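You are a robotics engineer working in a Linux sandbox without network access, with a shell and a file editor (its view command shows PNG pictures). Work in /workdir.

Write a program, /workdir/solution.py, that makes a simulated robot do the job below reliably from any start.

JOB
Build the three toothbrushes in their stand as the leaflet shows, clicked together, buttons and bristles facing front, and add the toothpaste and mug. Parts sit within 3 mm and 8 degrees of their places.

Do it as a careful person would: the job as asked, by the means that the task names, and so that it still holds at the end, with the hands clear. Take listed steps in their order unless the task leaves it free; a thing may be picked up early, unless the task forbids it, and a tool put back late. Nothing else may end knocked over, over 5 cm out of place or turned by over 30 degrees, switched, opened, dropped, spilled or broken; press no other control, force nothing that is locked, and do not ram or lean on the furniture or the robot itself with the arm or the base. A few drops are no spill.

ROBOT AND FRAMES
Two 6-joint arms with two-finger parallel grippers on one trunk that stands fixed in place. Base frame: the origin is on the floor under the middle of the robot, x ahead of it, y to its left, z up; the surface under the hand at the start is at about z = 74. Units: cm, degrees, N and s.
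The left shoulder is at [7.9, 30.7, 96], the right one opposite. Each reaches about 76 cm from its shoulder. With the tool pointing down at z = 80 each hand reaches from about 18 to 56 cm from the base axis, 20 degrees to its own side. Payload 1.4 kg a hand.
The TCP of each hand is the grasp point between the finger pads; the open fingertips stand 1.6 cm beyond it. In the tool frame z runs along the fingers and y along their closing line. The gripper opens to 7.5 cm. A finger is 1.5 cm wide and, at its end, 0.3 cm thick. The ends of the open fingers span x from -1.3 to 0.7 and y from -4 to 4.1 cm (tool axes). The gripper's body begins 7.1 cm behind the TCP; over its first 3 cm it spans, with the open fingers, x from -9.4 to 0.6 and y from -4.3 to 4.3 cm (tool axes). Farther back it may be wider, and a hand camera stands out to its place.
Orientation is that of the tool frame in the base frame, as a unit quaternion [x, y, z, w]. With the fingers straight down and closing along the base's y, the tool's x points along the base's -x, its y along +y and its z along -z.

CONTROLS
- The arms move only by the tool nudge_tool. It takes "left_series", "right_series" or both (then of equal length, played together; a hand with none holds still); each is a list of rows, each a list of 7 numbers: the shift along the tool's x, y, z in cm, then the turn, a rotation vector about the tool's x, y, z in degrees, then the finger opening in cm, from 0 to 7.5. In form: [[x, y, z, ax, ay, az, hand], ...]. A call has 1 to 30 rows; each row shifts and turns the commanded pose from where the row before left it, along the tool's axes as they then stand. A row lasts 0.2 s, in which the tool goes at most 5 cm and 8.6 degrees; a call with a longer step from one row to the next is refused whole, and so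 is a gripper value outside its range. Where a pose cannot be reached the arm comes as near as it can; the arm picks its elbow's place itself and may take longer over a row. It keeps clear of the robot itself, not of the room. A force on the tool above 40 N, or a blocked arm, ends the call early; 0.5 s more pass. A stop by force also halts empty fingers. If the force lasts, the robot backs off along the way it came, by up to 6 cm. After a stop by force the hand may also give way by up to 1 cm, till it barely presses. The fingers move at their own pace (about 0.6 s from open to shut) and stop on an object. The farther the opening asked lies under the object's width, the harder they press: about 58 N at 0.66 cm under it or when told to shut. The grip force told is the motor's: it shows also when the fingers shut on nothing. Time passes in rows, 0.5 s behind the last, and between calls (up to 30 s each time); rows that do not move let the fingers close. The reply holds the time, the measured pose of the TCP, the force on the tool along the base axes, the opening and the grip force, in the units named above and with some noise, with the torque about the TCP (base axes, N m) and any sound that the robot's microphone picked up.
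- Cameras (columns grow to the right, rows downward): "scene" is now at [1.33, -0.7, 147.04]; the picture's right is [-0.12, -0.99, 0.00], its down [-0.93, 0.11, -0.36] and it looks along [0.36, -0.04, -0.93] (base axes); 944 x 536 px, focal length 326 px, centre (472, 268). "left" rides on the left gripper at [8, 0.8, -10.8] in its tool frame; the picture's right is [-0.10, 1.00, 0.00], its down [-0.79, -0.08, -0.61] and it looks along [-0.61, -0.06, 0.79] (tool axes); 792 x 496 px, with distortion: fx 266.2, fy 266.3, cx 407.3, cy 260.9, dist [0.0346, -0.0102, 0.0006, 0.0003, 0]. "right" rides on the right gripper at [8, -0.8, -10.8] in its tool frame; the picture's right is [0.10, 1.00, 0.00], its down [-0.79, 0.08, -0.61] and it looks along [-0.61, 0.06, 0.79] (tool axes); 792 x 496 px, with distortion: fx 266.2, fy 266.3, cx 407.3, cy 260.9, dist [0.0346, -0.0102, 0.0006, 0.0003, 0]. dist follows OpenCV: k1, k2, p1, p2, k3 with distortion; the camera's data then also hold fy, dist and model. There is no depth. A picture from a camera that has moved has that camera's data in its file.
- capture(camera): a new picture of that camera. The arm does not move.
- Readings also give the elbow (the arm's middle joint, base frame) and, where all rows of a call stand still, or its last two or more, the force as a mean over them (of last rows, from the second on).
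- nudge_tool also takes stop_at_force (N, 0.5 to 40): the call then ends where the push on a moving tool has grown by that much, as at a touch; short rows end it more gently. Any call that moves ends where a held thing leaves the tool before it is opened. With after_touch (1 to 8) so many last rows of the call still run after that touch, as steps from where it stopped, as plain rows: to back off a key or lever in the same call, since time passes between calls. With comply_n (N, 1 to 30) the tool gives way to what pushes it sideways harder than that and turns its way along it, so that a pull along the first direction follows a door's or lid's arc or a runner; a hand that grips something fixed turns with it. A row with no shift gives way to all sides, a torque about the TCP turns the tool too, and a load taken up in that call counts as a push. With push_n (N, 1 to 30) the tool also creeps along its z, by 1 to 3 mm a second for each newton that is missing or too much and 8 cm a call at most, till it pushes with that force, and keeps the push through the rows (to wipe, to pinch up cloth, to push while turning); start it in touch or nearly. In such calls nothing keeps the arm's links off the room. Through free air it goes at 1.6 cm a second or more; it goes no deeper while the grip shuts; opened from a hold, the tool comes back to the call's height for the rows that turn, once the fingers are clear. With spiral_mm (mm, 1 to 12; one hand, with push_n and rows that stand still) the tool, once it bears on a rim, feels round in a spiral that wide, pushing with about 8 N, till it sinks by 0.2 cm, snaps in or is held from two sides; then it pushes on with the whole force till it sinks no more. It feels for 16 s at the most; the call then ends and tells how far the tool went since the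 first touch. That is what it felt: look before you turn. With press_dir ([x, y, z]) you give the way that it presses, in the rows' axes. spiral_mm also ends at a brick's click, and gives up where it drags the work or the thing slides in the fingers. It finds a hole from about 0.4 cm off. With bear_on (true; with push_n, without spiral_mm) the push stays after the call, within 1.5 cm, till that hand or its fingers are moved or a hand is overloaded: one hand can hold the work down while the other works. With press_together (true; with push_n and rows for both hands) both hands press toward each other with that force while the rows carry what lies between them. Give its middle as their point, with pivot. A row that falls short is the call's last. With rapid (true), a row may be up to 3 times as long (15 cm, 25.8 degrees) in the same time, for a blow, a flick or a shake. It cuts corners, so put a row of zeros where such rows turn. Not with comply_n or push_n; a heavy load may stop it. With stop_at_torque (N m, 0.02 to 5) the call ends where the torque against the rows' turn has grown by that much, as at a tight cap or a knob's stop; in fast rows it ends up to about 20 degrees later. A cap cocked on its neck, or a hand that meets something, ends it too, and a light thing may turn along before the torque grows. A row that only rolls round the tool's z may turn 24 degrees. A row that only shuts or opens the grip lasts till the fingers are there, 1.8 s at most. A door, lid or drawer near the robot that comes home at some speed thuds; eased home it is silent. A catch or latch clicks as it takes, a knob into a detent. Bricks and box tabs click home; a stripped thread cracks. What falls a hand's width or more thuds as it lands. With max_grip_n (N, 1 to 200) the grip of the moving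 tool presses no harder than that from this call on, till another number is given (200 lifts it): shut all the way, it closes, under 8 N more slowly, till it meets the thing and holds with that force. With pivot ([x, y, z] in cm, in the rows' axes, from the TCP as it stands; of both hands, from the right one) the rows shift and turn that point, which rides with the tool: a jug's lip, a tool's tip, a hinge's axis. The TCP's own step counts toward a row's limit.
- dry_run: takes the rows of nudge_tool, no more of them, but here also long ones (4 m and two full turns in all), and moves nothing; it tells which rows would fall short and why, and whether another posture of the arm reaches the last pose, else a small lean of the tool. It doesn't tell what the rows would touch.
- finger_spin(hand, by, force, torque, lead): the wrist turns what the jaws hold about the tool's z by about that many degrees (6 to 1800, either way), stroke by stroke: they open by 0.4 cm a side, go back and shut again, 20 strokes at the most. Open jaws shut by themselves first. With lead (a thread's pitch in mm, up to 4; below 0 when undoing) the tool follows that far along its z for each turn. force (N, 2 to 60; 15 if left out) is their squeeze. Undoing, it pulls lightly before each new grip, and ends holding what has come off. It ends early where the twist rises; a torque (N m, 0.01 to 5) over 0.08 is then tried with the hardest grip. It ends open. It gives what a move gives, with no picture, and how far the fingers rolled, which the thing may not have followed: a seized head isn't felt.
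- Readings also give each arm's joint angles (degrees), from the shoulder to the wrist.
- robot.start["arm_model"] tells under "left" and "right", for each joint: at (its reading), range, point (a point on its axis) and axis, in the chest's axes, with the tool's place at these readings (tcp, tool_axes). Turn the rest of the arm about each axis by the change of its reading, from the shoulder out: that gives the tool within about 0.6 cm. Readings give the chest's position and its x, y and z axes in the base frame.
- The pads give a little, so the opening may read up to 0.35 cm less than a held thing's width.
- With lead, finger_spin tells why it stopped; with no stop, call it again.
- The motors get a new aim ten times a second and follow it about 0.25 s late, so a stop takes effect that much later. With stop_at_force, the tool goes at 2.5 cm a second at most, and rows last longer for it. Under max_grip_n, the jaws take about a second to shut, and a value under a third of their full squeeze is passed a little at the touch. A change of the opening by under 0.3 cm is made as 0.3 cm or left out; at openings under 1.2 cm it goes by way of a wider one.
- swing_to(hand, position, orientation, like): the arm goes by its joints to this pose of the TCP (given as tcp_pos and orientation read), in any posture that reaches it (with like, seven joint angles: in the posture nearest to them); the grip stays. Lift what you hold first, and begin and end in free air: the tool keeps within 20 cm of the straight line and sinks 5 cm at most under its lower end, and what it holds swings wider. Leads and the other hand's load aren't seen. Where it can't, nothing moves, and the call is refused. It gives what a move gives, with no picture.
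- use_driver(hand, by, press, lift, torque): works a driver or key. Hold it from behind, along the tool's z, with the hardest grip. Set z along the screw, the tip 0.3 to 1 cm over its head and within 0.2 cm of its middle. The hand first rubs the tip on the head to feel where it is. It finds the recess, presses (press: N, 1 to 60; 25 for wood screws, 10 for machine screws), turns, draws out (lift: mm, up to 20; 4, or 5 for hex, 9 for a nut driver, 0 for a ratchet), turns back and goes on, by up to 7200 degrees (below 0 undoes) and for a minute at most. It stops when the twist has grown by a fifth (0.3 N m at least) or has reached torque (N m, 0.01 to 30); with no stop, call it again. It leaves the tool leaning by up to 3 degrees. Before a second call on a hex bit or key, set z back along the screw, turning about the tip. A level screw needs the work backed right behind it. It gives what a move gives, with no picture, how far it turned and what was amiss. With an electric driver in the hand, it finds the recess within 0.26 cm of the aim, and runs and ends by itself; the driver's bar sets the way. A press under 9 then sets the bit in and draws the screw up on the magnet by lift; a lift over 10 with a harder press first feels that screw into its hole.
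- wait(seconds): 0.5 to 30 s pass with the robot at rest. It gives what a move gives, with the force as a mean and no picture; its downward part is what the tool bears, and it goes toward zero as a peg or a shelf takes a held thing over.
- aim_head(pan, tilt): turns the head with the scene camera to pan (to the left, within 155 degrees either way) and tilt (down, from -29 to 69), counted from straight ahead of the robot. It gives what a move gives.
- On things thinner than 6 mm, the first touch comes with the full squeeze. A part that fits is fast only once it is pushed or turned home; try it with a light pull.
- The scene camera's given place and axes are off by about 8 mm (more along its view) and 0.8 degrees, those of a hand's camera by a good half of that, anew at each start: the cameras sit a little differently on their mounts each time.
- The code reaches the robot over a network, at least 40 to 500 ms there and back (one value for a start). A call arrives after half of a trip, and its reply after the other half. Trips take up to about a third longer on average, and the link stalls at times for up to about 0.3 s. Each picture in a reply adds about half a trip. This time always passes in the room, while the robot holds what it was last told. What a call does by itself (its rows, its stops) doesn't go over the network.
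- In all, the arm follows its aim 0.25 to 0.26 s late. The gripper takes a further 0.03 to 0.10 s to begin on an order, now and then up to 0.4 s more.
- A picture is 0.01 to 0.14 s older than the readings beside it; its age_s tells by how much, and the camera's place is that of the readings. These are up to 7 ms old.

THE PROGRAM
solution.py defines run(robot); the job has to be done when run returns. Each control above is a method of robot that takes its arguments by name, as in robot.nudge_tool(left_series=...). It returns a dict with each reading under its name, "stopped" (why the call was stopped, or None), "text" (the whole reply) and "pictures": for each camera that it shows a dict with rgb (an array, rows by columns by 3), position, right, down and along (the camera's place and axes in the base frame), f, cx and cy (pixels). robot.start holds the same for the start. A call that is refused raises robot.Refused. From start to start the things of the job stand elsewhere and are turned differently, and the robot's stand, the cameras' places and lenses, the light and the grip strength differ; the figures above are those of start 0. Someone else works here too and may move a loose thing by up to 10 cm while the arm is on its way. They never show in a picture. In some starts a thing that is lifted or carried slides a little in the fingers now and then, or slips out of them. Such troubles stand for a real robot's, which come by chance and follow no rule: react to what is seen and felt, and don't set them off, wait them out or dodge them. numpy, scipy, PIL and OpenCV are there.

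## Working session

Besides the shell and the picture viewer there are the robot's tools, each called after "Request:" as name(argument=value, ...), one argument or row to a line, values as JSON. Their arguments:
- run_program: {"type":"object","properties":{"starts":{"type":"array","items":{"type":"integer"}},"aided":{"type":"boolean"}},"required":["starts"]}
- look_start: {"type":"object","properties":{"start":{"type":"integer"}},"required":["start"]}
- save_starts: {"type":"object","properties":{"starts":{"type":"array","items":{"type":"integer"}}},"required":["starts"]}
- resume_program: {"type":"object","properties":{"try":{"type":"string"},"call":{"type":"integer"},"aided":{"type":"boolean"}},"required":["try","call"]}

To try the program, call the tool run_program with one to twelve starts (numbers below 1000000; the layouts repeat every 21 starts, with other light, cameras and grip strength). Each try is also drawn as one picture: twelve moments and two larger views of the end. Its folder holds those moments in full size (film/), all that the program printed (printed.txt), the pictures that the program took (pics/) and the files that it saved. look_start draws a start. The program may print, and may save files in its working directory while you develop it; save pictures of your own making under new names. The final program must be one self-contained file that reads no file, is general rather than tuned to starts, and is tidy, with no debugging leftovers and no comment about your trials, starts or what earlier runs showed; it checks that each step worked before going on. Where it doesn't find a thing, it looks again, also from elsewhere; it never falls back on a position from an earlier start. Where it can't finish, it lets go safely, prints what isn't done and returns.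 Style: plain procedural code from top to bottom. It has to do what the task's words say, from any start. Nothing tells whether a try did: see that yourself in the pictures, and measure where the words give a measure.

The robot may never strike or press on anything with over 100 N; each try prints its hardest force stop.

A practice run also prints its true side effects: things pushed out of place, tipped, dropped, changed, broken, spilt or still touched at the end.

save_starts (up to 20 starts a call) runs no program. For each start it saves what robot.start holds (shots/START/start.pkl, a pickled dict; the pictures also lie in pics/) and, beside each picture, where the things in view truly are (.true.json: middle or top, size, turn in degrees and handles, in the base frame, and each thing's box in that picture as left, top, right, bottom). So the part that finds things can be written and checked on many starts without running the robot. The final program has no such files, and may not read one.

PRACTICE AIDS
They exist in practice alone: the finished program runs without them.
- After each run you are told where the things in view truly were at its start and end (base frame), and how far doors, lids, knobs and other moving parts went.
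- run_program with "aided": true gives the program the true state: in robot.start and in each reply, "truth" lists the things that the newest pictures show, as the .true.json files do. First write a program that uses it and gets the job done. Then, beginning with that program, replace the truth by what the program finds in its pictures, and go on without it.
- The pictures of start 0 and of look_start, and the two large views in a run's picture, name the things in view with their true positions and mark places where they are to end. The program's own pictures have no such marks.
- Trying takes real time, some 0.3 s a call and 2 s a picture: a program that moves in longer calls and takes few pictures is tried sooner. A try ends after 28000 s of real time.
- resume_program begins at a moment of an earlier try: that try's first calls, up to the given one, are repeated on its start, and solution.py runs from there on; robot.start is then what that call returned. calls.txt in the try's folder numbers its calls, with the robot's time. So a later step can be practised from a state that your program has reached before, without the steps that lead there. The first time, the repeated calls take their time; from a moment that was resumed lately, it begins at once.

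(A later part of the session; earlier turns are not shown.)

```bash
cd /workdir/dev; python3 build.py final; wc /workdir/solution.py; cat src/00_head.py src/10_geometry.py src/20_shapes.py
```

```text
  2099  13469 105428 /workdir/solution.py
"""Builds three toothbrushes in their stand and adds the toothpaste and the mug.

Units are cm, degrees and N. Poses are 4 x 4 matrices; a thing's own frame has its origin in
the middle of its foot, z up along its axis and its front toward -y.
"""
from itertools import product

import cv2
import numpy as np
from numpy.linalg import inv, norm
from scipy.ndimage import minimum_filter1d
from scipy.optimize import least_squares
from scipy.sparse.csgraph import dijkstra
from scipy.spatial import ConvexHull
from scipy.spatial.transform import Rotation

TABLE = 74.0

# The robot's body: the trunk's radius and two corners of the shelf that carries the arms.
TRUNK_RADIUS, SHELF = 11.0, np.array([[-50, -42.3, 0], [17.6, 42.3, 85.4]])

# The arms.
SIDE = {"left": 1, "right": -1}
ARM_BASE = {"left": np.array([6.0, 30, 96]), "right": np.array([6.0, -30, 96])}
UPPER_ARM, UPPER_ARM_RADIUS, FOREARM, WRIST_LINK = 26.4, 6.5, np.array([24.5, 0, 6]), 7.4
WRIST_CENTRE = np.array([-4.4, 0, -16.63])
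FINGERS_DOWN = np.diag([-1.0, 1, -1, 1])
JOINT_RANGE = np.array([[-110, -60, 22, -88, -88, -118], [110, 118, 155, 88, 88, 118]])
STIFFNESS = np.radians([75, 75, 75, 10, 10, 10])
FRICTION = np.array([0.15, 0.35, -0.3, 0.2, 0.2, 0.2])
MODEL_SPREAD = np.repeat([3.5, 3.5, 1.0, 1.0, 0.5, 0.5], 3)
TIP_BALLS = 10
PARKED = {"left": np.array([60.0, 0, 95, 80, 0, 0]), "right": np.array([-60.0, 0, 95, 80, 0, 0])}

# Colours: direction from grey in the plane of log(red / green) and log(blue / green), how far
# the direction may stray, and the least distance from grey.
HUES = {"teal": (183, 17, 0.35), "blue": (157, 16, 0.22), "purple": (59, 28, 0.3),
        "green": (228, 24, 0.3), "yellow": (277, 10, 0.55), "orange": (300, 12, 0.78)}
WOOD_TINT = np.array([0.29, -0.31])
EDGE_BLUR = 0.3

# The stand and what goes into it.
BRUSH_HOLES = {"teal": (-13.5, 0.4), "purple": (-7.2, 0.4), "orange": (-0.9, 0.4)}
TUBE_HOLE, MUG_HOLE = (5.4, 0.4), (12.5, 0.0)
STAND_TOP, HOLE_FLOOR, BOARD_TOP = 2.8, 0.8, 0.77
PEG_ROWS, PEG_PITCH = {"motor": 3.5, "head": -3.5}, 6.5
PEG_SIZES = {"motor": (0, 0, 1.65, 0.9), "head": (0, 0, 2.6, 0.25)}
SLABS = ("stand", "board", "block")
TURN_PERIOD = {"motor": 360, "head": 360, "tube": 180}
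MARK_HEIGHTS = {"motor": 4.2, "head": 6.8, "tube": 11.0}

# Each thing as a rounded box: half its length and width without the rounding, its height, the rounding.
SIZES = {"stand": (17, 4.25, 2.8, 0), "board": (9.35, 5.92, 0.8, 0), "block": (7.5, 2, 1.8, 0),
         "sleeve": (0, 0, 4.8, 1.2), "battery": (0, 0, 4.9, 0.7), "motor": (0, 0, 10.4, 1.25),
         "head": (0, 0.3, 7.5, 0.7), "mug": (0, 0, 8.5, 2.8), "tube": (0.7, 0, 12.6, 1.6),
         "leaflet": (21.5, 0.2, 30, 0)}
LEAFLET_LEAN = 24

# For each part: the height of the grip over its foot, its width there and the grip's force; then
# the height of its foot over the table where it is clear of its seat, where it meets the seat's
# rim, where it has surely entered, where the hand lets go and where it is home.
HANDLING = ("grip", "width", "force", "hover", "rim", "entered", "release", "home")
PARTS = {"sleeve": (3.7, 2.4, 200, 3.6, 2.8, 2.5, 1.2, 0.8),
         "battery": (4.1, 1.4, 200, 6.35, 5.56, 5.2, 3.6, 1.2),
         "motor": (5.4, 2.45, 200, 6.7, 5.56, 5.28, 4.8, 4.8),
         "head": (3.15, 1.05, 200, 16.0, 15.2, 14.9, 13.25, 13.25),
         "mug": (7.0, 5.6, 25, 3.6, 2.8, 2.3, 0.7, 0.8),
         "tube": (11.0, 1.3, 18, 3.6, 2.8, 2.1, 0.7, 0.8)}
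GOES_ON = {"battery": "sleeve", "motor": "sleeve", "head": "motor"}
STEPS = (["sleeve"], ["battery"], ["motor"], ["head"], ["mug", "tube"])

# Grips: the hand's pitch against a part's axis, and the heights at which a fallen part may be held.
PITCHES = (0, 10, 20, 30, 37, 44, 50, 54, 58, 62)
FALLEN_PITCHES = (52, 57, 62, 75, 90, 105, 120)
FALLEN_GRIPS = {"sleeve": (1.5, 2.5, 3.4), "battery": (1.5, 2.6, 3.6), "motor": (2, 3.5, 5, 6.5),
                "head": (1.2, 2.1, 3), "mug": (2.5, 4.5, 6.5), "tube": (1.5, 4, 5.5)}
LIFT, RELAY_COST, TUBE_SQUEEZE = 3.0, 5, 0.89

# How far a part may have slid down and swung in the fingers, and the spread around each guess.
SLIPS = [(0, 0), (0.7, 0), (1.4, 0), (2.1, 0), (0, 8), (0, -8), (0, 16), (0, -16), (0, 24), (0, -24)]
SLIP_SPREAD = (0.15, 0.15, 0.35, 3, 3, 1)

# Where a part is tried over its seat, round by round (along the hand's heading and across it),
# and the pushes that follow each other until it clicks.
FEELS = 0.17 * np.array([[(0, 0), (-1, 0), (1, 0), (-0.3, 0.9), (-0.3, -0.9)],
                         [(0, 0), (-2, 0), (2, 0), (-1.3, 1), (-1.3, -1)],
                         [(-0.5, 0), (-3, 0), (0.7, 1.1), (0.7, -1.1), (-2.3, 0)]]) - [0.09, 0]
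TUBE_FEELS = 0.15 * np.array([(0.3, 0), (0, 0), (0.7, 0), (-0.7, 0), (0, 1), (0, -1), (1.7, 0), (-1.7, 0)])[:, None]
PUSHES = (25, 33, 42, 50)

# A brush head that sinks this far under a light push is beside its shaft; other parts are well in.
DEEP = 1.35

# A part is given up after so many steps of work on it, or so many that led nowhere.
MOST_TRIES, MOST_STALLS = 30, 4
# ---------------------------------------------------------------- poses

def spin(axis, degrees):
    """Turns about the x, y or z axis (0, 1, 2) as 4 x 4 matrices."""
    angle = np.radians(degrees)
    i, j = (axis + 1) % 3, (axis + 2) % 3
    pose = np.zeros(np.shape(angle) + (4, 4)) + np.eye(4)
    pose[..., i, i] = pose[..., j, j] = np.cos(angle)
    pose[..., j, i] = np.sin(angle)
    pose[..., i, j] = -np.sin(angle)
    return pose


def shift(offset):
    offset = np.asarray(offset, float)
    pose = np.zeros(offset.shape[:-1] + (4, 4)) + np.eye(4)
    pose[..., :3, 3] = offset
    return pose


def motion(step):
    """The pose of a shift (cm) followed by a rotation vector (degrees)."""
    pose = shift(step[:3])
    pose[:3, :3] = cv2.Rodrigues(np.radians(np.asarray(step[3:], float)))[0]
    return pose


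def step_between(start, end):
    """The shift and rotation vector, in the axes of start, that lead to end."""
    pose = inv(start) @ end
    return np.concatenate([pose[..., :3, 3], Rotation.from_matrix(pose[..., :3, :3]).as_rotvec(degrees=True)], -1)


def carry(pose, points):
    return np.asarray(points) @ np.swapaxes(pose[..., :3, :3], -1, -2) + pose[..., None, :3, 3]


def upright(place, yaw=0.0):
    return shift(place) @ spin(2, yaw)


def lifted(pose, height):
    return shift([0, 0, height]) @ pose


def yaw_of(pose):
    return np.degrees(np.arctan2(pose[1, 0], pose[0, 0]))


def tilt_of(pose):
    return np.degrees(np.arccos(np.clip(pose[2, 2], -1, 1)))


def wrap(degrees, period=360):
    return (degrees + period / 2) % period - period / 2


def unit(vectors):
    return vectors / (norm(vectors, axis=-1, keepdims=True) + 1e-12)


def slopes(function, at, size=1e-3):
    """A function's value and its Jacobian."""
    value = function(at)
    return value, np.stack([function(at + size * e) - value for e in np.eye(len(at))], -1) / size


# ---------------------------------------------------------------- the arms' geometry

def links(hand, joints):
    """Poses of the elbow, the wrist's first joint, the wrist's link at its centre and the tool."""
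    q = np.moveaxis(np.asarray(joints, float), -1, 0)
    elbow = shift(ARM_BASE[hand]) @ spin(2, q[0]) @ shift([2, 0, 0]) @ spin(1, q[1]) @ shift([0, 0, UPPER_ARM])
    knuckle = elbow @ spin(1, q[2] - 90) @ shift(FOREARM)
    wrist = knuckle @ spin(1, q[3] - 90) @ shift([0, 0, -WRIST_LINK])
    return elbow, knuckle, wrist, wrist @ spin(0, q[4]) @ spin(2, q[5]) @ FINGERS_DOWN @ shift(-WRIST_CENTRE)


def solve_joints(hand, tool):
    """The joint angles of tool poses; the elbow is straight where the arm is too short."""
    wrist = carry(tool, [WRIST_CENTRE])[..., 0, :] - ARM_BASE[hand]
    heading = np.degrees(np.arctan2(wrist[..., 1], wrist[..., 0]))
    local = spin(2, -heading) @ tool @ FINGERS_DOWN
    lean = np.arctan2(-local[..., 0, 2], local[..., 2, 2])
    sway = -np.degrees(np.arcsin(np.clip(local[..., 1, 2], -1, 1)))
    rolled = spin(0, -sway) @ spin(1, np.degrees(lean)) @ local
    out = np.hypot(wrist[..., 0], wrist[..., 1]) - 2 - WRIST_LINK * np.sin(lean)
    up = wrist[..., 2] + WRIST_LINK * np.cos(lean)
    fore = norm(FOREARM)
    cosine = (out ** 2 + up ** 2 - UPPER_ARM ** 2 - fore ** 2) / (2 * UPPER_ARM * fore)
    bend = np.arccos(np.clip(cosine, -1, 1))
    shoulder = np.degrees(np.arctan2(out, up) - np.arctan2(fore * np.sin(bend), UPPER_ARM + fore * np.cos(bend)))
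    elbow = np.degrees(bend + np.arctan2(FOREARM[2], FOREARM[0]))
    return np.stack([heading, shoulder, elbow, 180 - np.degrees(lean) - shoulder - elbow, sway,
                     np.degrees(np.arctan2(rolled[..., 1, 0], rolled[..., 0, 0]))], -1)


def joint_room(joints):
    """Degrees left to the nearest joint limit."""
    return np.minimum(joints - JOINT_RANGE[0], JOINT_RANGE[1] - joints).min(-1)


def hand_pose(place, yaw, pitch):
    """The tool at a place, heading along yaw, its fingers raised by pitch from straight down."""
    return shift(place) @ spin(2, yaw) @ spin(1, -np.asarray(pitch)) @ FINGERS_DOWN


def jacobian(hand, joints):
    """Shift (cm) and turn (degrees) of the tool along the base axes for a degree of each joint."""
    tool = links(hand, joints)[3]
    moved = links(hand, joints + 1e-3 * np.eye(6))[3]
    turns = Rotation.from_matrix(moved[:, :3, :3] @ tool[:3, :3].T).as_rotvec(degrees=True)
    return np.c_[moved[:, :3, 3] - tool[:3, 3], turns].T / 1e-3


def read_joints(hand, reply):
    """Joint angles from a reply, sharpened by the finer reading of the tool's pose."""
    told, side = reply[hand + "_joint angles"], SIDE[hand]
    joints = np.array([-side * told[0], told[1], told[3], told[4], side * (told[5] - 90), side * told[6]])
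    tool = links(hand, joints)[3]
    turn = Rotation.from_quat(reply[hand + "_orientation"]) * Rotation.from_matrix(tool[:3, :3].T)
    miss = np.r_[reply[hand + "_tcp_pos"] - tool[:3, 3], turn.as_rotvec(degrees=True)]
    weights = np.repeat([6.0, 0.9], 3)
    rows = jacobian(hand, joints) * weights[:, None]
    return joints + np.linalg.solve(rows.T @ rows + np.eye(6), rows.T @ (miss * weights))
# ---------------------------------------------------------------- shapes, as sets of convex solids

def solid(points, colour, traced=True):
    """The convex hull of points. The outline of a traced solid is looked for in pictures."""
    points = np.asarray(points, float)
    hull = ConvexHull(points)
    faces = hull.equations
    edges, sides = [], []
    for face, (corners, others) in enumerate(zip(hull.simplices, hull.neighbors)):
        for k, other in enumerate(others):
            if other > face and faces[face, :3] @ faces[other, :3] < 1 - 1e-9:
                edges.append(points[np.delete(corners, k)])
                sides.append(faces[[face, other]])
    middle = (points.min(0) + points.max(0)) / 2
    return dict(colour=colour, traced=traced, points=points[hull.vertices], planes=np.unique(faces.round(7), axis=0),
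                edges=np.array(edges), sides=np.array(sides), middle=middle, size=norm(points - middle, axis=1).max())


def lathe(profile, centre=(0, 0)):
    """Rings of points around a vertical axis, one for each (height, radius)."""
    angles = np.linspace(0, 2 * np.pi, 40, endpoint=False)
    return np.concatenate([np.c_[centre[0] + radius * np.cos(angles), centre[1] + radius * np.sin(angles),
                                 np.full(40, height)] for height, radius in profile])


def box(xs, ys, zs):
    return np.array([(x, y, z) for x in xs for y in ys for z in zs])


def hole(centre, radius, height):
    return solid(lathe([(height - 0.01, radius), (height + 0.01, radius)], centre), "shade")


def stand_shape():
    xs, ys = (-17, 17), (-4.25, 4.25)
    shape = [solid(box(xs, ys, (0, STAND_TOP - 0.02)), None, False),
             solid(box(xs, ys, (STAND_TOP - 0.02, STAND_TOP)), "white"),
             hole(TUBE_HOLE, 1.66, STAND_TOP), hole(MUG_HOLE, 2.86, STAND_TOP)]
    for colour, (x, y) in BRUSH_HOLES.items():
        shape.append(hole((x, y), 1.26, STAND_TOP))
        shape.append(solid(box((x - 1.4, x + 1.4), (-4.27, -2.19), (STAND_TOP - 0.01, STAND_TOP + 0.02)), colour))
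        shape.append(solid(box((x - 1.4, x + 1.4), (-4.27, -4.2), (0.5, STAND_TOP)), colour, False))
    return shape


def part_shape(kind, colour):
    if kind == "sleeve":
        return [solid(lathe([(0, 1.03), (0.17, 1.195), (4, 1.195)]), colour),
                solid(lathe([(4, 0.97), (4.76, 0.97)]), "white"), hole((0, 0), 0.745, 4.76)]
    if kind == "battery":
        return [solid(lathe([(0, 0.645), (0.05, 0.695), (3.85, 0.695)]), colour),
                solid(lathe([(3.85, 0.695), (4.86, 0.695)]), "white")]
    if kind == "motor":
        return [solid(lathe([(0, 1.24), (1.3, 1.25), (5.55, 1.215), (8.41, 0.875)]), colour),
                solid(lathe([(8.41, 0.245), (10.28, 0.245), (10.4, 0.14)]), "steel"),
                solid(box((-0.39, 0.39), (-1.32, -1.1), (3.32, 4.98)), "white")]
    if kind == "head":
        disc = carry(shift([0, 0, 6.8]) @ spin(0, 90), lathe([(-0.32, 0.68), (0.21, 0.68), (1.09, 0.605)]))
        return [solid(lathe([(0, 0.688), (2.1, 0.615), (4.4, 0.385)]), colour),
                solid(lathe([(4.4, 0.385), (6.25, 0.335)]), colour), solid(disc, "white")]
    if kind == "tube":
        sections = ((2.58, 1.52, 1.52), (6.15, 1.81, 1.35), (8.65, 2.09, 0.85), (11.15, 2.37, 0.34), (12.65, 2.4, 0.06))
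        rings = [lathe([(height, 1)]) * [x, y, 1] for height, x, y in sections]
        return [*(solid(np.r_[low, high], colour) for low, high in zip(rings, rings[1:])),
                solid(lathe([(0, 1.43), (0.17, 1.6), (2.5, 1.6), (2.58, 1.53)]), "white")]
    if kind == "mug":
        return [solid(lathe([(0, 2.55), (0.25, 2.8), (8.49, 2.8)]), colour), hole((0, 0), 2.58, 8.49)]
    x, y, height, _ = SIZES[kind]
    return [solid(box((-x, x), (-y, y), (0, height)), colour)]


def hand_shape(opening):
    """The fingers and the gripper's body in the tool frame."""
    shape = [solid(box((-9.4, 0.6), (-4.8, 4.8), (-12, -7.1)), "black", False)]
    joint = [(0.53, 0, -0.6), (0.53, 0.56, -0.6), (-2.5, 0, -0.6), (-2.5, 0.36, -0.6)]
    tip = np.r_[box((0.35, -0.79), (0, 0.31), (1.6,)), joint]
    root = np.r_[joint, [(0.7, 2.4, -4), (0.7, 2.7, -7.1), (0.7, 0.2, -7.1), (-9.4, 0.2, -7.1), (-9.4, 1.5, -7.1)]]
    for side in (1, -1):
        shape.append(solid((tip + [0, opening / 2, 0]) * [1, side, 1], "black"))
        shape.append(solid((root + [0, opening / 2, 0]) * [1, side, 1], "black", False))
    return shape


def shadow_shape(opening):
    """The gap between the fingers, where a held part is too dark to make out."""
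    return [solid(np.concatenate([piece["points"] for piece in hand_shape(opening)[1:]]), None, False)]
```

```bash
cd /workdir/dev; cat src/80_work.py
```

```text
# ---------------------------------------------------------------- taking a part

def pinch_height(held):
    """How far over its foot a part is between the finger pads."""
    return carry(inv(held), [[0, 0, 0.4]])[0, 2]


def shape_in_hand(thing, held):
    """A held part's shape: the tube gives between the fingers."""
    if thing["kind"] != "tube":
        return thing["shape"]
    squeeze = inv(held) @ np.diag([1, TUBE_SQUEEZE, 1, 1]) @ held
    return [solid(carry(squeeze, piece["points"]), piece["colour"]) for piece in thing["shape"]]


def see_load(world, arm, view):
    """Measures how the part sits in the hand. Returns whether it is still there.

    A part that fits badly may have slid down or swung between the pads; that is believed only as
    far as the picture settles it.
    """
    thing, held = arm["load"]
    if arm["width"] < 0.4:
        return False
    blockers = [*in_the_way(world, view, thing), (view["tool"], shadow_shape(arm["width"]))]
    pose, shape, yaw = view["tool"] @ held, shape_in_hand(thing, held), 1 if thing["kind"] in ("motor", "tube") else 0.01
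    frame = pose @ shift([0, 0, pinch_height(held)]) @ spin(2, yaw_of(inv(held) @ spin(2, 90)) - 90)
    best, spread = fit(view, shape, pose, [0.05, 0.15, 0.06, 2, 0.4, yaw], 0.6, blockers, frame), np.array(SLIP_SPREAD)
    for drop, swing in SLIPS * int(best["share"] < 0.88):
        slipped = lifted(frame, -drop) @ spin(1, swing)
        seen = fit(view, shape, slipped @ inv(frame) @ pose, spread, 1.0, blockers, slipped)
        if seen["count"]:
            step, doubt = step_between(frame, seen["pose"] @ inv(pose) @ frame), narrowed(spread, seen)
            seen["share"] -= 0.1 + 0.02 * drop + 0.007 * abs(step[4]) * doubt[4]
            if seen["share"] > best["share"] and doubt[2] < 0.16 and (frame[:3, :3] @ step[:3])[2] < 0.4:
                best = seen
    if best["share"] > 0.35:
        arm["load"] = (thing, inv(view["tool"]) @ best["pose"])
    return True


def reach_for(world, thing, leg):
    """Brings the open fingers around a part, by sight. Returns the last picture, or None if that failed.

    A lying part may be lost in the fingers' shadow; it is then taken to be where it was last seen.
    """
    arm, expected = leg["arm"], thing["pose"]
    arm["leg"] = leg
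    if not travel(world, arm, joints_for(arm, expected @ leg["clear"]), leg["opening"], settle=True):
        return None
    view = look(arm)
    on_peg = thing["pegged"] and see_board(world, view)
    if not see_part(world, view, thing, 0.9 if on_peg else 2.0):
        thing["rough"] = True
        relocate(world, view, thing)
        return None
    if norm((thing["pose"] - expected)[:3, 3]) > 2:
        return None
    way = [thing["pose"] @ leg["clear"]]
    for allowed in (1, 1, 1.5, 2.5):
        if not slide(arm, [*way, lifted(thing["pose"], -0.15 * fallen(thing)) @ leg["tool"]]):
            break
        view, way = look(arm), []
        if not (see_part(world, view, thing, 0.6, by_colour=False) or see_part(world, view, thing, 1.5) or lies(thing)):
            break
        miss = step_between(lifted(thing["pose"], -0.15 * fallen(thing)) @ leg["tool"], view["tool"])
        if norm(miss[:3]) < 0.25 * allowed and norm(miss[3:]) < 3 * allowed:
            return view
    let_go(arm)
    return None


def take(world, thing, leg):
    """Grips a part and lifts it. Returns whether it is in the hand."""
    arm, view = leg["arm"], reach_for(world, thing, leg)
    if view is None:
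        return False
    set_fingers(arm, 0, thing["force"])
    if fallen(thing):
        gripped = 0.65 * leg["width"] - 0.2 < arm["width"] < leg["width"] + 0.6
    else:
        gripped = abs(arm["width"] + 0.1 - leg["width"]) < 0.45
    if not gripped:
        thing["rough"] = not thing["pegged"]
        let_go(arm)
        return False
    held = inv(view["tool"]) @ thing["pose"]
    arm["load"] = (thing, shift([0, -carry(held, [[0, 0, pinch_height(held)]])[0, 1], 0]) @ held)
    thing["pegged"] = thing["clicked"] = arm["clicked"] = False
    slide(arm, [lifted(tool_at(arm), LIFT)], 1.0, False)
    if not see_load(world, arm, look(arm)):
        give_up_load(world, arm)
        return False
    short = LIFT - (tool_at(arm) @ arm["load"][1] - thing["pose"])[2, 3]
    if short > 1.1:
        slide(arm, [lifted(tool_at(arm), short + 0.3)], 1.0, False)
    return True


def let_go(arm):
    """Opens the fingers and draws the hand clear of the part."""
    tool, leg = tool_at(arm), arm["leg"]
    play(arm, [arm["aim"]] * 3, leg["opening"])
    if arm["adrift"]:
        play(arm, arm["aim"] + tremor(np.linspace(3, 0, 7)))
        arm["lag"] = arm["aim"] - arm["joints"]
    arm["load"] = None
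    slide(arm, [tool, tool @ inv(leg["tool"]) @ leg["clear"]], 1.5, False)


def give_up_load(world, arm):
    """Opens the fingers and draws the hand up after a part has slipped; the part has to be found again.

    The tube may still hang by its thin crimp, so where there is room the hand first goes down to its height.
    """
    thing, tip = arm["load"][0], carry(tool_at(arm), [[0, 0, 1.6]])[0]
    thing.update(pose=None, last_seen=tip, stalls=0)
    arm["load"] = None
    low = lifted(tool_at(arm), min(TABLE + SIZES["tube"][2] - tip[2], 0))
    if (thing["kind"] == "tube" and min(gap_to(other, [*tip[:2], TABLE]) for other in others(world)) > 2
            and least_gap(world, arm, joints_for(arm, low[None]), 0)[0] > 0.5):
        slide(arm, [low], 1.0, False)
    play(arm, [arm["aim"]] * 3, arm["leg"]["opening"])
    slide(arm, [lifted(tool_at(arm), 5)], 1.5, False)


# ---------------------------------------------------------------- putting a part in its place

def see_seat(world, arm, view):
    """Where the held part's seat is as a hand's picture shows it, by the stand and the part below; or None."""
    thing, held = arm["load"]
    stand, base, seat = world["stand"], base_of(world, thing), seat_of(world, thing)
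    load = (view["tool"] @ held, thing["shape"])
    frame, spread = shift(carry(seat, [[0, 0, thing["rim"] - thing["home"]]])[0]), np.array([0.3, 0.3, 0.2, 0.3, 0.3, 0.4])
    seen = fit(view, stand["shape"], stand["pose"], spread, 1.0, [load, *in_the_way(world, view, thing, stand)], frame)
    error = np.eye(4)
    if seen["share"] > 0.55:
        error, spread = seen["pose"] @ inv(stand["pose"]), narrowed(spread, seen)
    if base is not None:
        pose = error @ seat_of(world, base)
        below = fit(view, base["shape"], pose, np.hypot(spread, [0.1, 0.1, 0.03, 0.3, 0.3, 1.5]), 0.3 + 2 * spread[:2].max(),
                    [load, *in_the_way(world, view, thing, base)], error @ frame)
        if below["share"] > 0.45:
            return shift(((below["pose"] @ inv(pose) - np.eye(4)) @ error @ frame)[:3, 3]) @ error @ seat
    return error @ seat if seen["share"] > 0.55 else None


def follow_stand(world, arm, view):
    """Looks for a stand that has shifted in a hand's picture, and gives it its new pose."""
    stand, (thing, held) = world["stand"], arm["load"]
    blockers = [(view["tool"] @ held, thing["shape"]), *in_the_way(world, view, thing, stand)]
    seen = fit(view, stand["shape"], stand["pose"], [1.5, 1.5, 0.2, 0.3, 0.3, 3], 3.0, blockers)
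    if seen["share"] > 0.6 and seen["count"] > 60:
        move_slab(world, stand, upright([*seen["pose"][:2, 3], TABLE], yaw_of(seen["pose"])))


def foot_over(arm, seat):
    """The held part's foot beside its seat's axis (x, y) and over the table (z)."""
    thing, held = arm["load"]
    return (inv(seat) @ tool_at(arm) @ held)[:3, 3] + [0, 0, thing["home"]]


def tool_for(arm, seat, height):
    """The tool's pose that has the held part's foot on its seat's axis at a height over the table."""
    thing, held = arm["load"]
    return seat @ shift([0, 0, height - thing["home"]]) @ inv(held)


def can_seat(world, arm, seat):
    """Whether the hand has room to bring the part home as it now sits in the fingers."""
    thing = arm["load"][0]
    joints = joints_for(arm, tool_for(arm, seat, thing["release"])[None])
    gaps = clearance(arm, joints, hand_balls(arm["width"]), others(world, thing, base_of(world, thing), world["stand"]))
    return joint_room(joints)[0] > 0 and gaps.min() > 0


def line_up(world, arm, turn, known):
    """Brings the held part close over its seat. Returns the seat's pose, or None if that failed.

    A seat that is out of view is taken to be where it is known to be, if it is.
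    """
    thing, seats = arm["load"][0], []
    for number in range(2):
        view = look(arm)
        if not see_load(world, arm, view):
            return None
        seat = see_seat(world, arm, view)
        if seat is None or norm((seat - seat_of(world, thing))[:2, 3]) > 1.5:
            follow_stand(world, arm, view)
            seat = see_seat(world, arm, view)
        known = known if seat is None else seat @ turn
        if known is None or not can_seat(world, arm, seat_of(world, thing) @ turn):
            return None
        seats.append(known)
        if number == 0 and not slide(arm, [tool_for(arm, known, thing["hover"])]):
            return None
    return seats[1] @ motion(0.4 * step_between(seats[1], seats[0]))


def creep(arm, seat):
    """Lowers the held part under a light push for as long as it gives way. Returns where its foot ends.

    The tube would swing under a push, so it is only lowered.
    """
    thing = arm["load"][0]
    height = thing["rim"]
    if thing["kind"] == "tube":
        sink(arm, tool_for(arm, seat, height - 1))
        return foot_over(arm, seat)
    for _ in range(3):
        sink(arm, tool_for(arm, seat, height - 0.3), 1.5)
        before, height = height, foot_over(arm, seat)[2]
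        if not thing["rim"] - DEEP < height < before - 0.2 or arm["clicked"] or arm["adrift"]:
            break
    return foot_over(arm, seat)


def press_home(arm, seat):
    """Pushes the held part straight down, harder each time, until it snaps in. Returns whether it did."""
    home, newton = joints_for(arm, tool_for(arm, seat, arm["load"][0]["home"])) + arm["lag"], give(arm, 1)
    play(arm, np.linspace(arm["aim"], home + 3 * newton, 7)[1:])
    for push in PUSHES:
        if not arm["clicked"]:
            forces = np.linspace(3, push, 5)
            play(arm, home + np.outer([*forces, *forces[::-1]], newton), rapid=True)
    if not arm["adrift"]:
        play(arm, np.linspace(arm["aim"], home, 4)[1:])
    return arm["clicked"]


def try_spot(arm, seat, offset):
    """Lowers the held part at one spot over its seat and, if it goes in there, brings it home. Returns whether it did."""
    thing = arm["load"][0]
    guess = shift(spin(2, yaw_of(tool_at(arm) @ FINGERS_DOWN))[:3, :2] @ offset) @ seat
    way = [lifted(tool_at(arm), thing["hover"] - foot_over(arm, seat)[2]), tool_for(arm, guess, thing["hover"])]
    if not slide(arm, way) or arm["width"] < 0.4:
        return False
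    foot = creep(arm, guess)
    beside = norm(foot[:2]) > 0.9 or (thing["kind"] == "head" and foot[2] < thing["rim"] - DEEP)
    if arm["width"] < 0.4 or ((foot[2] > thing["entered"] or beside) and not arm["clicked"]):
        return False
    found = guess @ shift([*foot[:2] / 3, 0])
    if thing["kind"] in PEG_ROWS:
        return press_home(arm, found)
    sink(arm, tool_for(arm, found, thing["release"]), 0.5)
    return foot_over(arm, seat)[2] < thing["release"] + 0.55


def back_out(arm, seat):
    """Lifts the held part straight up if it is low over its seat. Returns whether it is clear of the seat."""
    for _ in range(4):
        foot = foot_over(arm, seat)
        short = arm["load"][0]["hover"] + 1 - foot[2]
        if short < 0.7 or norm(foot[:2]) > 4:
            return True
        slide(arm, [lifted(tool_at(arm), short)], 1.0)
        if arm["adrift"]:
            anchor(arm)
    return short < 1.5


def insert(world, thing, leg):
    """Carries the held part to its seat and puts it in. Returns the seat as this arm saw it, or None if that failed.

    The tube swings in the fingers when it meets the rim, so it is lined up anew each time. If it
    meets the rim lower than expected, it is nearer to the camera than it seemed, and is led ahead.
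    """
    arm, is_tube, seat, lead = leg["arm"], thing["kind"] == "tube", None, 0
    over = tool_for(arm, seat_of(world, thing) @ leg["goal"], thing["hover"] + 1.3)
    if not travel(world, arm, joints_for(arm, over), settle=True):
        return None
    for offsets in TUBE_FEELS if is_tube else FEELS:
        seat = line_up(world, arm, leg["goal"], seat)
        if seat is None:
            return None
        for offset in offsets:
            if try_spot(arm, seat, offset + [lead, 0]):
                return seat
            if arm["width"] < 0.4:
                return None
            if arm["adrift"]:
                break
        lead = is_tube * np.clip(thing["rim"] - 0.08 - foot_over(arm, seat)[2], -0.3, 0.3)
        if not back_out(arm, seat):
            break
    return None


def set_down(world, arm, spot):
    """Lowers the held part onto the table. Returns whether it got there."""
    thing = arm["load"][0]
    arrived = travel(world, arm, joints_for(arm, lifted(spot, 2.0) @ inv(arm["load"][1])), settle=True)
    if not arrived or not see_load(world, arm, look(arm)):
        return False
    held = arm["load"][1]
    slide(arm, [lifted(spot, 0.6) @ inv(held)])
    sink(arm, lifted(spot, -0.25) @ inv(held))
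    pose, was_down = tool_at(arm) @ held, fallen(thing)
    if tilt_of(spot) > 45:
        thing.update(pose=pose, rough=True)
    else:
        thing.update(pose=upright([*pose[:2, 3], TABLE], yaw_of(pose)), yaw_doubt=180 if was_down else 2)
    return arm["width"] > 0.4


def put_aside(world, arm):
    """Sets the held part down on a free spot that the hand reaches with its present grip, or else where it came from.

    A part that doesn't come off its seat is left there.
    """
    thing, leg = arm["load"][0], arm["leg"]
    if not back_out(arm, seat_of(world, thing)):
        thing.update(pose=tool_at(arm) @ arm["load"][1], rough=True)
        return
    for _ in range(3):
        tool, spots = inv(arm["load"][1]), free_spots(world, thing, lies(thing))
        grip = dict(tool=tool[None], clear=(tool @ inv(leg["tool"]) @ leg["clear"])[None], opening=np.array([leg["opening"]]))
        costs = grip_costs(world, thing, spots, grip, LIFT)[:, list(SIDE).index(arm["hand"]), 0]
        costs += norm(spots[:, :3, 3] - tool_at(arm)[:3, 3], axis=1) / 20
        spot = spots[costs.argmin()] if np.isfinite(costs).any() else thing["pose"]
        if set_down(world, arm, spot) or arm["width"] < 0.4:
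            return
        thing["misses"].append((arm["hand"], spot @ tool))


def sits_right(world, thing):
    """Whether a part is all the way down in its seat, rightly turned, and has clicked if it has to."""
    step = step_between(seat_of(world, thing), thing["pose"])
    turned = thing["kind"] == "tube" and (thing["yaw_doubt"] > 6 or abs(wrap(step[5], 180)) > 5.5)
    return at_seat(world, thing) and (thing["clicked"] if thing["kind"] in PEG_ROWS else step[2] < 0.5 and not turned)


def see_home(world, arm, thing, error):
    """Checks by sight that a part that was let go in its seat has come to rest there.

    error is how far off this arm saw the seat.
    """
    view = look(arm)
    view.update(pose=inv(error) @ view["pose"], robot=[(inv(error) @ pose, shape) for pose, shape in view["robot"]])
    thing["yaw_doubt"] = 4
    there = in_sleeve(world, view, thing) if thing["kind"] == "battery" else see_part(world, view, thing, 0.8)
    thing["rough"] = not there
    return there and sits_right(world, thing)


def face_front(world, head, leg):
    """Checks which way a finished brush faces, and twists it a little if two pictures agree that it is askew."""
    arm, seat = leg["arm"], head["pose"]
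    views = [look(arm)]
    first, second = see_askew(world, views[0], head), None
    if first is None or not 5 < abs(first) < 20:
        return
    while second is None and len(views) < 4:
        views.append(look_at(world, head, carry(seat, [[0, 0, MARK_HEIGHTS["head"]]])[0], 4, (0, 15, 30), views))
        if views[-1] is None:
            return
        second = see_askew(world, views[-1], head)
    if second is None or abs(second - first) > 5 or abs(second) < 4:
        return
    head["pose"] = seat @ spin(2, first)
    make_room(world, arm)
    if reach_for(world, head, leg) is not None:
        set_fingers(arm, 0)
        slide(arm, [head["pose"] @ spin(2, -0.75 * first) @ inv(head["pose"]) @ tool_at(arm)])
        let_go(arm)
    head.update(pose=seat, rough=False)


def do_leg(world, thing, leg):
    """Takes a part and brings it to its seat or to a spot on the table. Returns whether that got anywhere."""
    arm, start = leg["arm"], thing["pose"]
    make_room(world, arm)
    if not take(world, thing, leg):
        thing["misses"].append((arm["hand"], start @ leg["tool"]))
        return False
    survey(world)
    goal = seat_of(world, thing) @ leg["goal"] if leg["to_seat"] else leg["goal"]
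    seat = insert(world, thing, leg) if leg["to_seat"] else None
    done = seat is not None if leg["to_seat"] else set_down(world, arm, goal)
    if not done and arm["width"] > 0.4:
        thing["misses"].append((arm["hand"], goal @ leg["tool"]))
        put_aside(world, arm)
    if not done and arm["width"] < 0.4:
        give_up_load(world, arm)
        return True
    let_go(arm)
    if seat is not None:
        thing.update(pose=seat_of(world, thing) @ leg["goal"], clicked=arm["clicked"])
        thing["placed"] = thing["clicked"] or see_home(world, arm, thing, seat @ inv(thing["pose"]))
    if thing["kind"] == "head" and thing["placed"]:
        face_front(world, thing, leg)
    return done
```

```bash
cd /workdir/dev; cat src/90_run.py src/60_plan.py src/61_legs.py
```

```text
# ---------------------------------------------------------------- the job

def is_due(world, thing):
    """Whether the parts that come before this one in its brush are in place."""
    return all(other["placed"] for other in world["parts"]
               if other.get("hole") == thing.get("hole") and other["home"] < thing["home"])


def next_part(world):
    """The part to work on: one that is lost or has fallen, or else one of the leaflet's earliest open step.

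    Before the brushes grow tall, the parts of the last step are made sure to stay within reach.
    """
    todo = [thing for thing in world["parts"]
            if not thing["placed"] and thing["tries"] < MOST_TRIES and thing["stalls"] < MOST_STALLS]
    upset = [thing for thing in todo if thing["pose"] is None or thing["rough"] or fallen(thing)]
    for thing in upset:
        if thing["stalls"] < 2:
            return thing
    for kinds in STEPS:
        for thing in todo:
            if "motor" in kinds and not thing["reachable"] and thing["stalls"] < 2:
                return thing
        due = [thing for thing in todo if thing["kind"] in kinds and is_due(world, thing)]
        due = [thing for thing in due if thing["stalls"] == min(other["stalls"] for other in due)]
        if due:
            return next((thing for thing in due if any(thing is other for other in upset)), None) or best_order(world, due)[1][0]
    return None


def work_on(world, thing):
    """Does what a part needs next: finding, a closer look or a carry. Returns whether that got anywhere."""
    if thing["pose"] is None:
        return search(world, thing)
    if thing["rough"]:
        return inspect(world, thing)
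    if thing["kind"] in TURN_PERIOD and thing["yaw_doubt"] >= 6 and not fallen(thing):
        return find_turn(world, thing)
    if sits_right(world, thing):
        thing["placed"] = True
        return True
    if not thing["reachable"] and not fallen(thing):
        leg = plan_early_leg(world, thing)
        thing["reachable"] = leg is None or thing["stalls"] > 1
        return thing["reachable"] or do_leg(world, thing, leg)
    leg = plan_leg(world, thing)
    return leg is not None and do_leg(world, thing, leg)


def get_ready(world):
    """Clears the head's view, finds the things and measures the arms. Returns whether the job can begin."""
    for arm in world["arms"]:
        glide(arm, [PARKED[arm["hand"]]])
    for pan, tilt in ((0, 55), (0, 63), (20, 55), (-20, 55)):
        world["robot"].aim_head(pan=pan, tilt=tilt)
        if first_survey(world, scene_view(world)):
            break
    else:
        return False
    for arm in world["arms"]:
        calibrate(world, arm)
        make_room(world)
    return any(arm["ready"] for arm in world["arms"])


def work_through(world):
    """Works on one part after another. A step that breaks off counts as one that got nowhere."""
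    while True:
        survey(world)
        thing = next_part(world)
        if thing is None:
            return
        thing["tries"] += 1
        try:
            thing["stalls"] += not work_on(world, thing)
        except (world["robot"].Refused, ValueError) as trouble:
            print(f"A step with the {name_of(thing)} broke off: {trouble}")
            thing["stalls"] += 1
            for arm in world["arms"]:
                if arm["load"]:
                    put_aside(world, arm)
                    let_go(arm)


def name_of(thing):
    return f"{thing.get('hole', '')} {thing['kind']}".strip()


def run(robot):
    """Does the job, and then goes over it once more with the arms out of the head's view."""
    world = new_world(robot)
    ready = get_ready(world)
    for _ in range(2 * ready):
        work_through(world)
        make_room(world)
    left = [name_of(thing) for thing in world["parts"] if not thing["placed"]]
    print("Not in place: " + ", ".join(left) if left else "All parts are in place.")
# ---------------------------------------------------------------- planning

def hand_balls(opening):
    """Balls (x, y, z, radius) that fill the hand and its camera, in the tool frame; the fingertips first."""
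    balls = []
    for z, back, thickness, count in ((1.3, -1.0, 0.6, 2), (0.4, -1.7, 0.6, 3), (-0.6, -2.5, 0.7, 3),
                                      (-1.8, -3.8, 1.2, 4), (-3.2, -5.6, 2.0, 4), (-4.7, -8, 2.6, 4),
                                      (-6.1, -9.4, 2.9, 5)):
        for share in np.linspace(0, 1, count):
            radius = max(thickness * (1 - 0.45 * share * (z > -4)) / 2, 0.3)
            x = (0.55 - radius) * (1 - share) + (back + radius) * share
            balls += [(x, side * (opening / 2 + radius), z, radius) for side in (1, -1)]
    balls += [(x, y, -8.8, 1.9) for x in (-7.8, -5.5, -3.3, -1.0) for y in (-3.1, -1, 1, 3.1)]
    balls += [(-4.4, 0, z, 3.4) for z in (-12.5, -16, -19.5)]
    return np.array(balls + [(8, 0, -10.9, 2.3), (5.5, 0, -12, 1.6), (3, 0, -12.8, 1.5), (0.5, 0, -13, 1.5)])


def load_balls(arm):
    thing, held = arm["load"]
    x, y, length, radius = SIZES[thing["kind"]]
    radius += max(x, y)
    heights = np.linspace(radius * 0.6, length - radius * 0.6, 7)
    return np.c_[carry(held, np.outer(heights, [0, 0, 1])), np.full(7, radius)]


def shelf_gap(points):
    beyond = np.maximum(SHELF[0] - points, points - SHELF[1])
    return norm(np.maximum(beyond, 0), axis=-1) + np.minimum(beyond.max(-1), 0)


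def body_gap(arm, elbow, points):
    """How far points of a hand are from the shelf and from their own upper arm."""
    shoulder = ARM_BASE[arm["hand"]]
    along = unit(elbow[:, None, :3, 3] - shoulder)
    nearest = shoulder + along * np.clip(((points - shoulder) * along).sum(-1, keepdims=True), 0, UPPER_ARM)
    return np.minimum(shelf_gap(points), norm(points - nearest, axis=-1) - UPPER_ARM_RADIUS)


def clearance(arm, joints, balls, things):
    """For each set of joint readings, how far each ball and the arm stay from the table, the robot and the things."""
    elbow, knuckle, wrist, tool = base_error(arm, arm["model"]) @ links(arm["hand"], joints + arm["model"][:6])
    limbs = [knuckle + share * (elbow - knuckle) for share in (0, 0.2, 0.4)] + [(knuckle + wrist) / 2]
    hand = carry(tool @ motion(arm["model"][12:]), balls[:, :3])
    points = np.concatenate([hand, np.stack(limbs, 1)[..., :3, 3], carry(wrist, [[4, 0, 0], [7.2, 0, 0]])], axis=1)
    gaps = np.minimum(points[..., 2] - TABLE, norm(points[..., :2], axis=-1) - TRUNK_RADIUS)
    gaps[:, :len(balls)] = np.minimum(gaps[:, :len(balls)], body_gap(arm, elbow, hand))
    for thing in things:
        gaps = np.minimum(gaps, gap_to(thing, points))
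    return gaps - np.r_[balls[:, 3], [4.5] * 4, [3.2] * 2]


def least_gap(world, arm, joints, opening):
    """For each set of joint readings, how near the arm, its hand and its load come to anything."""
    balls, things = hand_balls(max(opening, arm["width"])), others(world)
    if arm["load"]:
        balls, things = np.r_[balls, load_balls(arm)], others(world, arm["load"][0])
    return clearance(arm, joints, balls, things).min(1)


def way_points(arm, goal):
    """Joint readings that a way may pass through: over and beside its start, its middle and its goal."""
    anchors = np.linspace(arm["joints"], goal, 3)
    sideways = [(0, 0), *((5 * x, 5 * y) for x in (-1, 0, 1) for y in (-1, 0, 1) if x or y), (-12, 0), (0, 12), (0, -12)]
    offsets = [(*side, height) for side in sideways for height in (0, 3, 7, 12, 19)]
    beside = joints_for(arm, shift(offsets)[:, None] @ tool_at(arm, anchors))
    raised = anchors + np.outer((8, 16, 28, 44), [0, -1, 0, 1, 0, 0])[:, None]
    return np.r_[beside[joint_room(beside) > 3], np.clip(raised, JOINT_RANGE[0] + 3, JOINT_RANGE[1] - 3).reshape(-1, 6)]


def danger(gaps, wanted):
    """What each cm of a way costs on top of its length, where it leaves less room than is wanted."""
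    return 5 * np.maximum(1 - gaps / wanted, 0) ** 2 + 40 * np.maximum(0.8 - gaps, 0) ** 2


def route(world, arm, goal, opening, wanted):
    """A short way to a set of joint readings that keeps clear of everything and carries a load low.

    Returns joint readings along it and the gap at each. The legs between way points are first
    only estimated, and measured when they come to lie on the best way.
    """
    nodes = np.r_[[arm["joints"], goal], way_points(arm, goal)]
    gaps = least_gap(world, arm, nodes, opening)
    kept = (gaps > min(gaps[:2].min(), 1.5)) | (np.arange(len(nodes)) < 2)
    nodes, risks = nodes[kept], danger(gaps[kept], wanted)
    marks = carry(tool_at(arm, nodes), [[0, 0, 0], WRIST_CENTRE, arm["mount"][:3, 3]])
    lengths = norm(marks[:, None] - marks, axis=-1).max(-1)
    heights = (marks[:, 0, 2] - TABLE) * bool(arm["load"]) / 50
    plain = 4 + lengths * (1 + heights[:, None] + heights)
    costs, legs = 1.15 * plain + 1.5 * (risks[:, None] + risks), {}
    while True:
        before, way = dijkstra(costs, indices=1, return_predecessors=True)[1], [0]
        while way[-1] != 1:
            way.append(before[way[-1]])
        unmeasured = [leg for leg in zip(way, way[1:]) if leg not in legs]
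        if not unmeasured:
            return [np.concatenate(pieces) for pieces in zip(*(legs[leg] for leg in zip(way, way[1:])))]
        for start, end in unmeasured:
            joints = np.linspace(nodes[start], nodes[end], 3 + int(lengths[start, end] / 1.2))
            gaps = least_gap(world, arm, joints, opening)
            legs[start, end] = joints, gaps
            costs[end, start] = plain[start, end] + lengths[start, end] * danger(gaps, wanted).mean()
def standing_grips(thing):
    """The ways to hold a standing part, in its own frame.

    Each has the tool's pose, a pose clear of the part to come from, the part's width between the
    fingers, an opening and a cost. A flat hand holds with its very tips, and a brush head higher
    up, to keep off the table. Held by its edges, the tube swings too easily to be seated well.
    """
    _, _, height, radius = SIZES[thing["kind"]]
    turns = {"tube": (0, 180, 90, -90), "head": (-90, 90)}.get(thing["kind"], range(-180, 180, 15))
    turn, pitch = np.reshape(np.meshgrid(turns, PITCHES), (2, -1))
    level = thing["grip"] + (thing["kind"] == "head") * 1.6 * ramp(pitch, 54, 62)
    tool = hand_pose(np.outer(level, [0, 0, 1]), turn, pitch) @ shift(np.outer(ramp(pitch, 44, 54), [0, 0, -0.9]))
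    clear = np.where(pitch[:, None, None] < 50, lifted(tool, height - thing["grip"] + 2.8),
                     lifted(tool, 1.5) @ shift([0, 0, -radius - 3.5]))
    by_edges = (thing["kind"] == "tube") & (abs(turn) == 90)
    return dict(tool=tool, clear=clear, width=thing["width"] + 2.9 * by_edges, cost=2.0 * by_edges,
                opening=np.minimum(thing["width"] + 1.8 + 3.3 * by_edges, 7.3), seat_cost=10.0 * by_edges)


def grips_from_above(thing, choices):
    """Grips of a part that lies on its side, with the fingertips just over what it lies on or will lie on.

    Each choice gives the grip's level along the part, the hand's pitch against the part's axis,
    its sway about that axis, its roll and the fingers' spare opening.
    """
    (_, _, length, radius), side = SIZES[thing["kind"]], underside(thing["pose"])
    level, pitch, sway, roll, spare = np.transpose(choices)
    by_ends = abs(roll) == 90
    width = np.where(by_ends, length, 2 * radius - 0.2 * (thing["kind"] == "head"))
    opening, back = np.minimum(width + spare, 7.3), 0
    tool = spin(2, side + sway) @ hand_pose(np.outer(level, [0, 0, 1]), 0, pitch) @ spin(2, roll)
    balls = np.array([hand_balls(some)[:TIP_BALLS, :3] for some in opening])
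    for pose in (thing["pose"], lying(thing, [0, 0, TABLE], 0, side)):
        short = max(lowest_point(thing, pose), TABLE) + 0.55 - carry(pose @ tool, balls)[..., 2].min(1)
        back = np.maximum(back, short / np.maximum(-(pose @ tool)[:, 2, 2], 0.1))
    tool = tool @ shift(np.outer(np.minimum(back, 1.5), [0, 0, -1]))
    cost = (((level - 0.45 * length) / 3) ** 2 + 0.5 * (2 - spare) + np.where(by_ends, 2, abs(sway) / 10)
            + 100 * np.maximum(back - 1.4, 0))
    return dict(tool=tool, clear=tool @ shift([0, 0, -radius - 4]), width=width, opening=opening, cost=cost,
                slack=0.25 * (spare < 1))


def lying_grips(world, thing):
    """The usual ways to hold a lying part, and the best of the odd ones for where it lies.

    The low pitches are the ones that can stand it up. A short part may also be held by its ends.
    """
    levels, length = FALLEN_GRIPS[thing["kind"]], SIZES[thing["kind"]][2]
    usual = list(product(levels, FALLEN_PITCHES, [0], (0, 180), (1, 2)))
    odd = list(product(levels, (55, 65, 78, 90, 102, 115, 125), (0, 12, -12, 24, -24, 36, -36), (0, 180), (0.6, 1.2)))
    odd += list(product([length / 2], (80, 90, 100), range(-45, 46, 15), (90, -90), (0.8, 1.6))) * (length < 5.5)
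    best = take_costs(world, thing, grips_from_above(thing, odd)).min(0).argsort()[:16]
    return grips_from_above(thing, usual + [odd[number] for number in best])


def grip_costs(world, thing, poses, grips, rise, left_out=None):
    """How awkward it is to hold a part at poses and lift it, by (pose, arm, grip); infinite if impossible.

    What counts: nearness to things and to the joints' ends, a stretched arm, a blocked view, and
    likeness to a try that has failed. A grip's slack lets the fingertips wedge into a tight gap.
    """
    if len(poses) > 100:
        return np.concatenate([grip_costs(world, thing, some, grips, rise) for some in np.array_split(poses, 16)])
    tools, things = poses[:, None] @ grips["tool"], others(world, thing, left_out)
    pitches = np.degrees(np.arcsin(np.clip(-tools[..., 2, 0], -1, 1)))
    feet, middles = poses[:, None, :3, 3] + [0, 0, 1], (tools + poses[:, None])[..., :3, 3] / 2
    costs = np.full((len(poses), len(world["arms"]), len(grips["tool"])), np.inf)
    for number, arm in enumerate(world["arms"]):
        joints, raised, clear = (joints_for(arm, some) for some in (tools, lifted(tools, rise), poses[:, None] @ grips["clear"]))
        room, elbow = joint_room(np.array([joints, raised, clear])).min(0), np.minimum(joints, raised)[..., 2]
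        gaps = np.full((*room.shape, 2), -1.0)
        for opening in set(grips["opening"]):
            chosen, balls = (room > 3) & (grips["opening"] == opening), hand_balls(opening)
            each = np.minimum(clearance(arm, joints[chosen], balls, things),
                              clearance(arm, clear[chosen], balls, things) - 0.4)
            gaps[chosen] = np.c_[2.5 * each[:, :TIP_BALLS].min(1), each[:, TIP_BALLS:].min(1)]
        near, far = ((poses[:, None] @ grips[name] @ arm["mount"])[..., :3, 3] for name in ("tool", "clear"))
        rays = np.concatenate([np.linspace(eye, target, 7)[1:-1] for eye, target in ((near, middles), (near, feet), (far, middles))])
        sight = np.min([shelf_gap(rays), *(gap_to(other, rays) for other in things if other["kind"] in PARTS)], (0, 1))
        cost = (3 * np.maximum(1.3 - gaps.min(-1), 0) ** 2 + 3 * np.maximum(1 - room / 16, 0) ** 2 + 6 * ramp(sight, 1, -1) ** 2
                + 11 * ramp(elbow, 55, 27) ** 2 + ((pitches - 20) / 28) ** 2 + (joints[..., 4] / 70) ** 2
                + (joints[..., 5] / 130) ** 2)
        for hand, tool in thing["misses"]:
            unlike = (norm(((tools - tool) * [2, 2, 2, 0.25])[..., :3, :], axis=(-2, -1))) ** 2
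            cost += 3 * np.exp(-unlike) * (hand == arm["hand"])
        free = (gaps[..., 0] > 0.1 - 2.5 * grips.get("slack", 0)) & (gaps[..., 1] > 0.1)
        costs[:, number] = np.where(free & arm["ready"], cost, np.inf)
    return costs


def free_spots(world, thing, on_side):
    """Poses in which a part can be set down on the table, well away from everything."""
    _, _, length, radius = SIZES[thing["kind"]]
    places = table_grid((26, 63), (-48, 49), 6.0).reshape(-1, 3)
    gaps = np.min([gap_to(other, places + [0, 0, 0.5]) for other in others(world, thing)], axis=0)
    places = places[on_table(world, places, 6 + 4 * on_side) & (gaps > 3.5 + (length / 2 if on_side else radius))]
    if on_side:
        return lying(thing, places[:, None], np.arange(0, 360, 15), underside(thing["pose"])).reshape(-1, 4, 4)
    return upright(places[:, None], np.arange(0, 360, 15)).reshape(-1, 4, 4)


def spot_costs(world, thing, spots, grips):
    """The costs of the grips at spots on the table, the nearer spots being better."""
    ways = norm(spots[:, :2, 3] - thing["pose"][:2, 3], axis=1)
    return grip_costs(world, thing, spots, grips, LIFT) + ways[:, None, None] / 60


def take_costs(world, thing, grips):
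    base = base_of(world, thing) if at_seat(world, thing) else None
    return grip_costs(world, thing, thing["pose"][None], grips, LIFT, base)[0] + grips["cost"]


def seat_costs(world, thing, grips):
    """The turns that a part may have in its seat, and the costs of the grips there."""
    spins = spin(2, np.arange(0, 360, TURN_PERIOD.get(thing["kind"], 15)))
    goals = lifted(seat_of(world, thing), thing["release"] - thing["home"]) @ spins
    costs = grip_costs(world, thing, goals, grips, thing["hover"] + 0.8 - thing["release"], base_of(world, thing))
    return spins, costs + grips["seat_cost"]


def cheapest(world, total, grips):
    """The leg with the least of costs given by (goal, arm, grip), or None."""
    if not np.isfinite(total).any():
        return None
    goal, arm, grip = np.unravel_index(total.argmin(), total.shape)
    return dict({name: values[grip] for name, values in grips.items()}, arm=world["arms"][arm], goal=goal, cost=total.min())


def plan_leg(world, thing):
    """The next carry of a part, or None if there is no way.

    A standing part goes to its seat and a fallen one to a spot where it can stand; where no single
    grip does that well, it is first set down somewhere else.
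    """
    grips = lying_grips(world, thing) if lies(thing) else standing_grips(thing)
    if fallen(thing):
        goals = free_spots(world, thing, False)
        put = spot_costs(world, thing, goals, grips)
    else:
        goals, put = seat_costs(world, thing, grips)
    take, onward, direct = take_costs(world, thing, grips), put.min(0, initial=np.inf), len(goals)
    if (take + onward).min() > take.min() + onward.min() + RELAY_COST:
        spots = free_spots(world, thing, lies(thing))
        rest = spot_costs(world, thing, spots, grips)
        for _ in range(2):
            stay = (rest + onward + grips["cost"]).min((1, 2), keepdims=True) + RELAY_COST
            onward = np.minimum(onward, (rest + stay).min(0, initial=np.inf))
        goals, put = np.r_[goals, spots], np.r_[put, rest + stay]
    leg = cheapest(world, take + put, grips)
    return leg and dict(leg, to_seat=leg["goal"] < direct and not fallen(thing), goal=goals[leg["goal"]])


def plan_early_leg(world, thing):
    """A carry to a free spot for a part that the finished brushes would hem in, or None."""
    built = dict(world, things=[dict(other, pose=seat_of(world, other)) if "hole" in other else other
                                for other in world["things"]])
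    grips = standing_grips(thing)
    take = take_costs(world, thing, grips)
    if take_costs(built, thing, grips).min() <= take.min() + RELAY_COST:
        return None
    spots, onward = free_spots(world, thing, False), seat_costs(built, thing, grips)[1].min(0) + grips["cost"]
    stay = (grip_costs(built, thing, spots, grips, LIFT) + onward).min((1, 2), keepdims=True)
    leg = cheapest(world, take + spot_costs(world, thing, spots, grips) + stay, grips)
    return leg and dict(leg, to_seat=False, goal=spots[leg["goal"]])


def best_order(world, parts):
    """The cost and the order in which standing parts are least in each other's way."""
    options = [(np.inf if parts else 0, [])]
    for thing in parts:
        grips = standing_grips(thing)
        take, put = take_costs(world, thing, grips), seat_costs(world, thing, grips)[1]
        cost = min((take + put).min(), take.min() + put.min() + 1.5 * RELAY_COST, 100)
        pose, thing["pose"] = thing["pose"], seat_of(world, thing)
        later, order = best_order(world, [other for other in parts if other is not thing])
        thing["pose"] = pose
        options.append((cost + later, [thing, *order]))
    return min(options, key=lambda option: option[0])
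```

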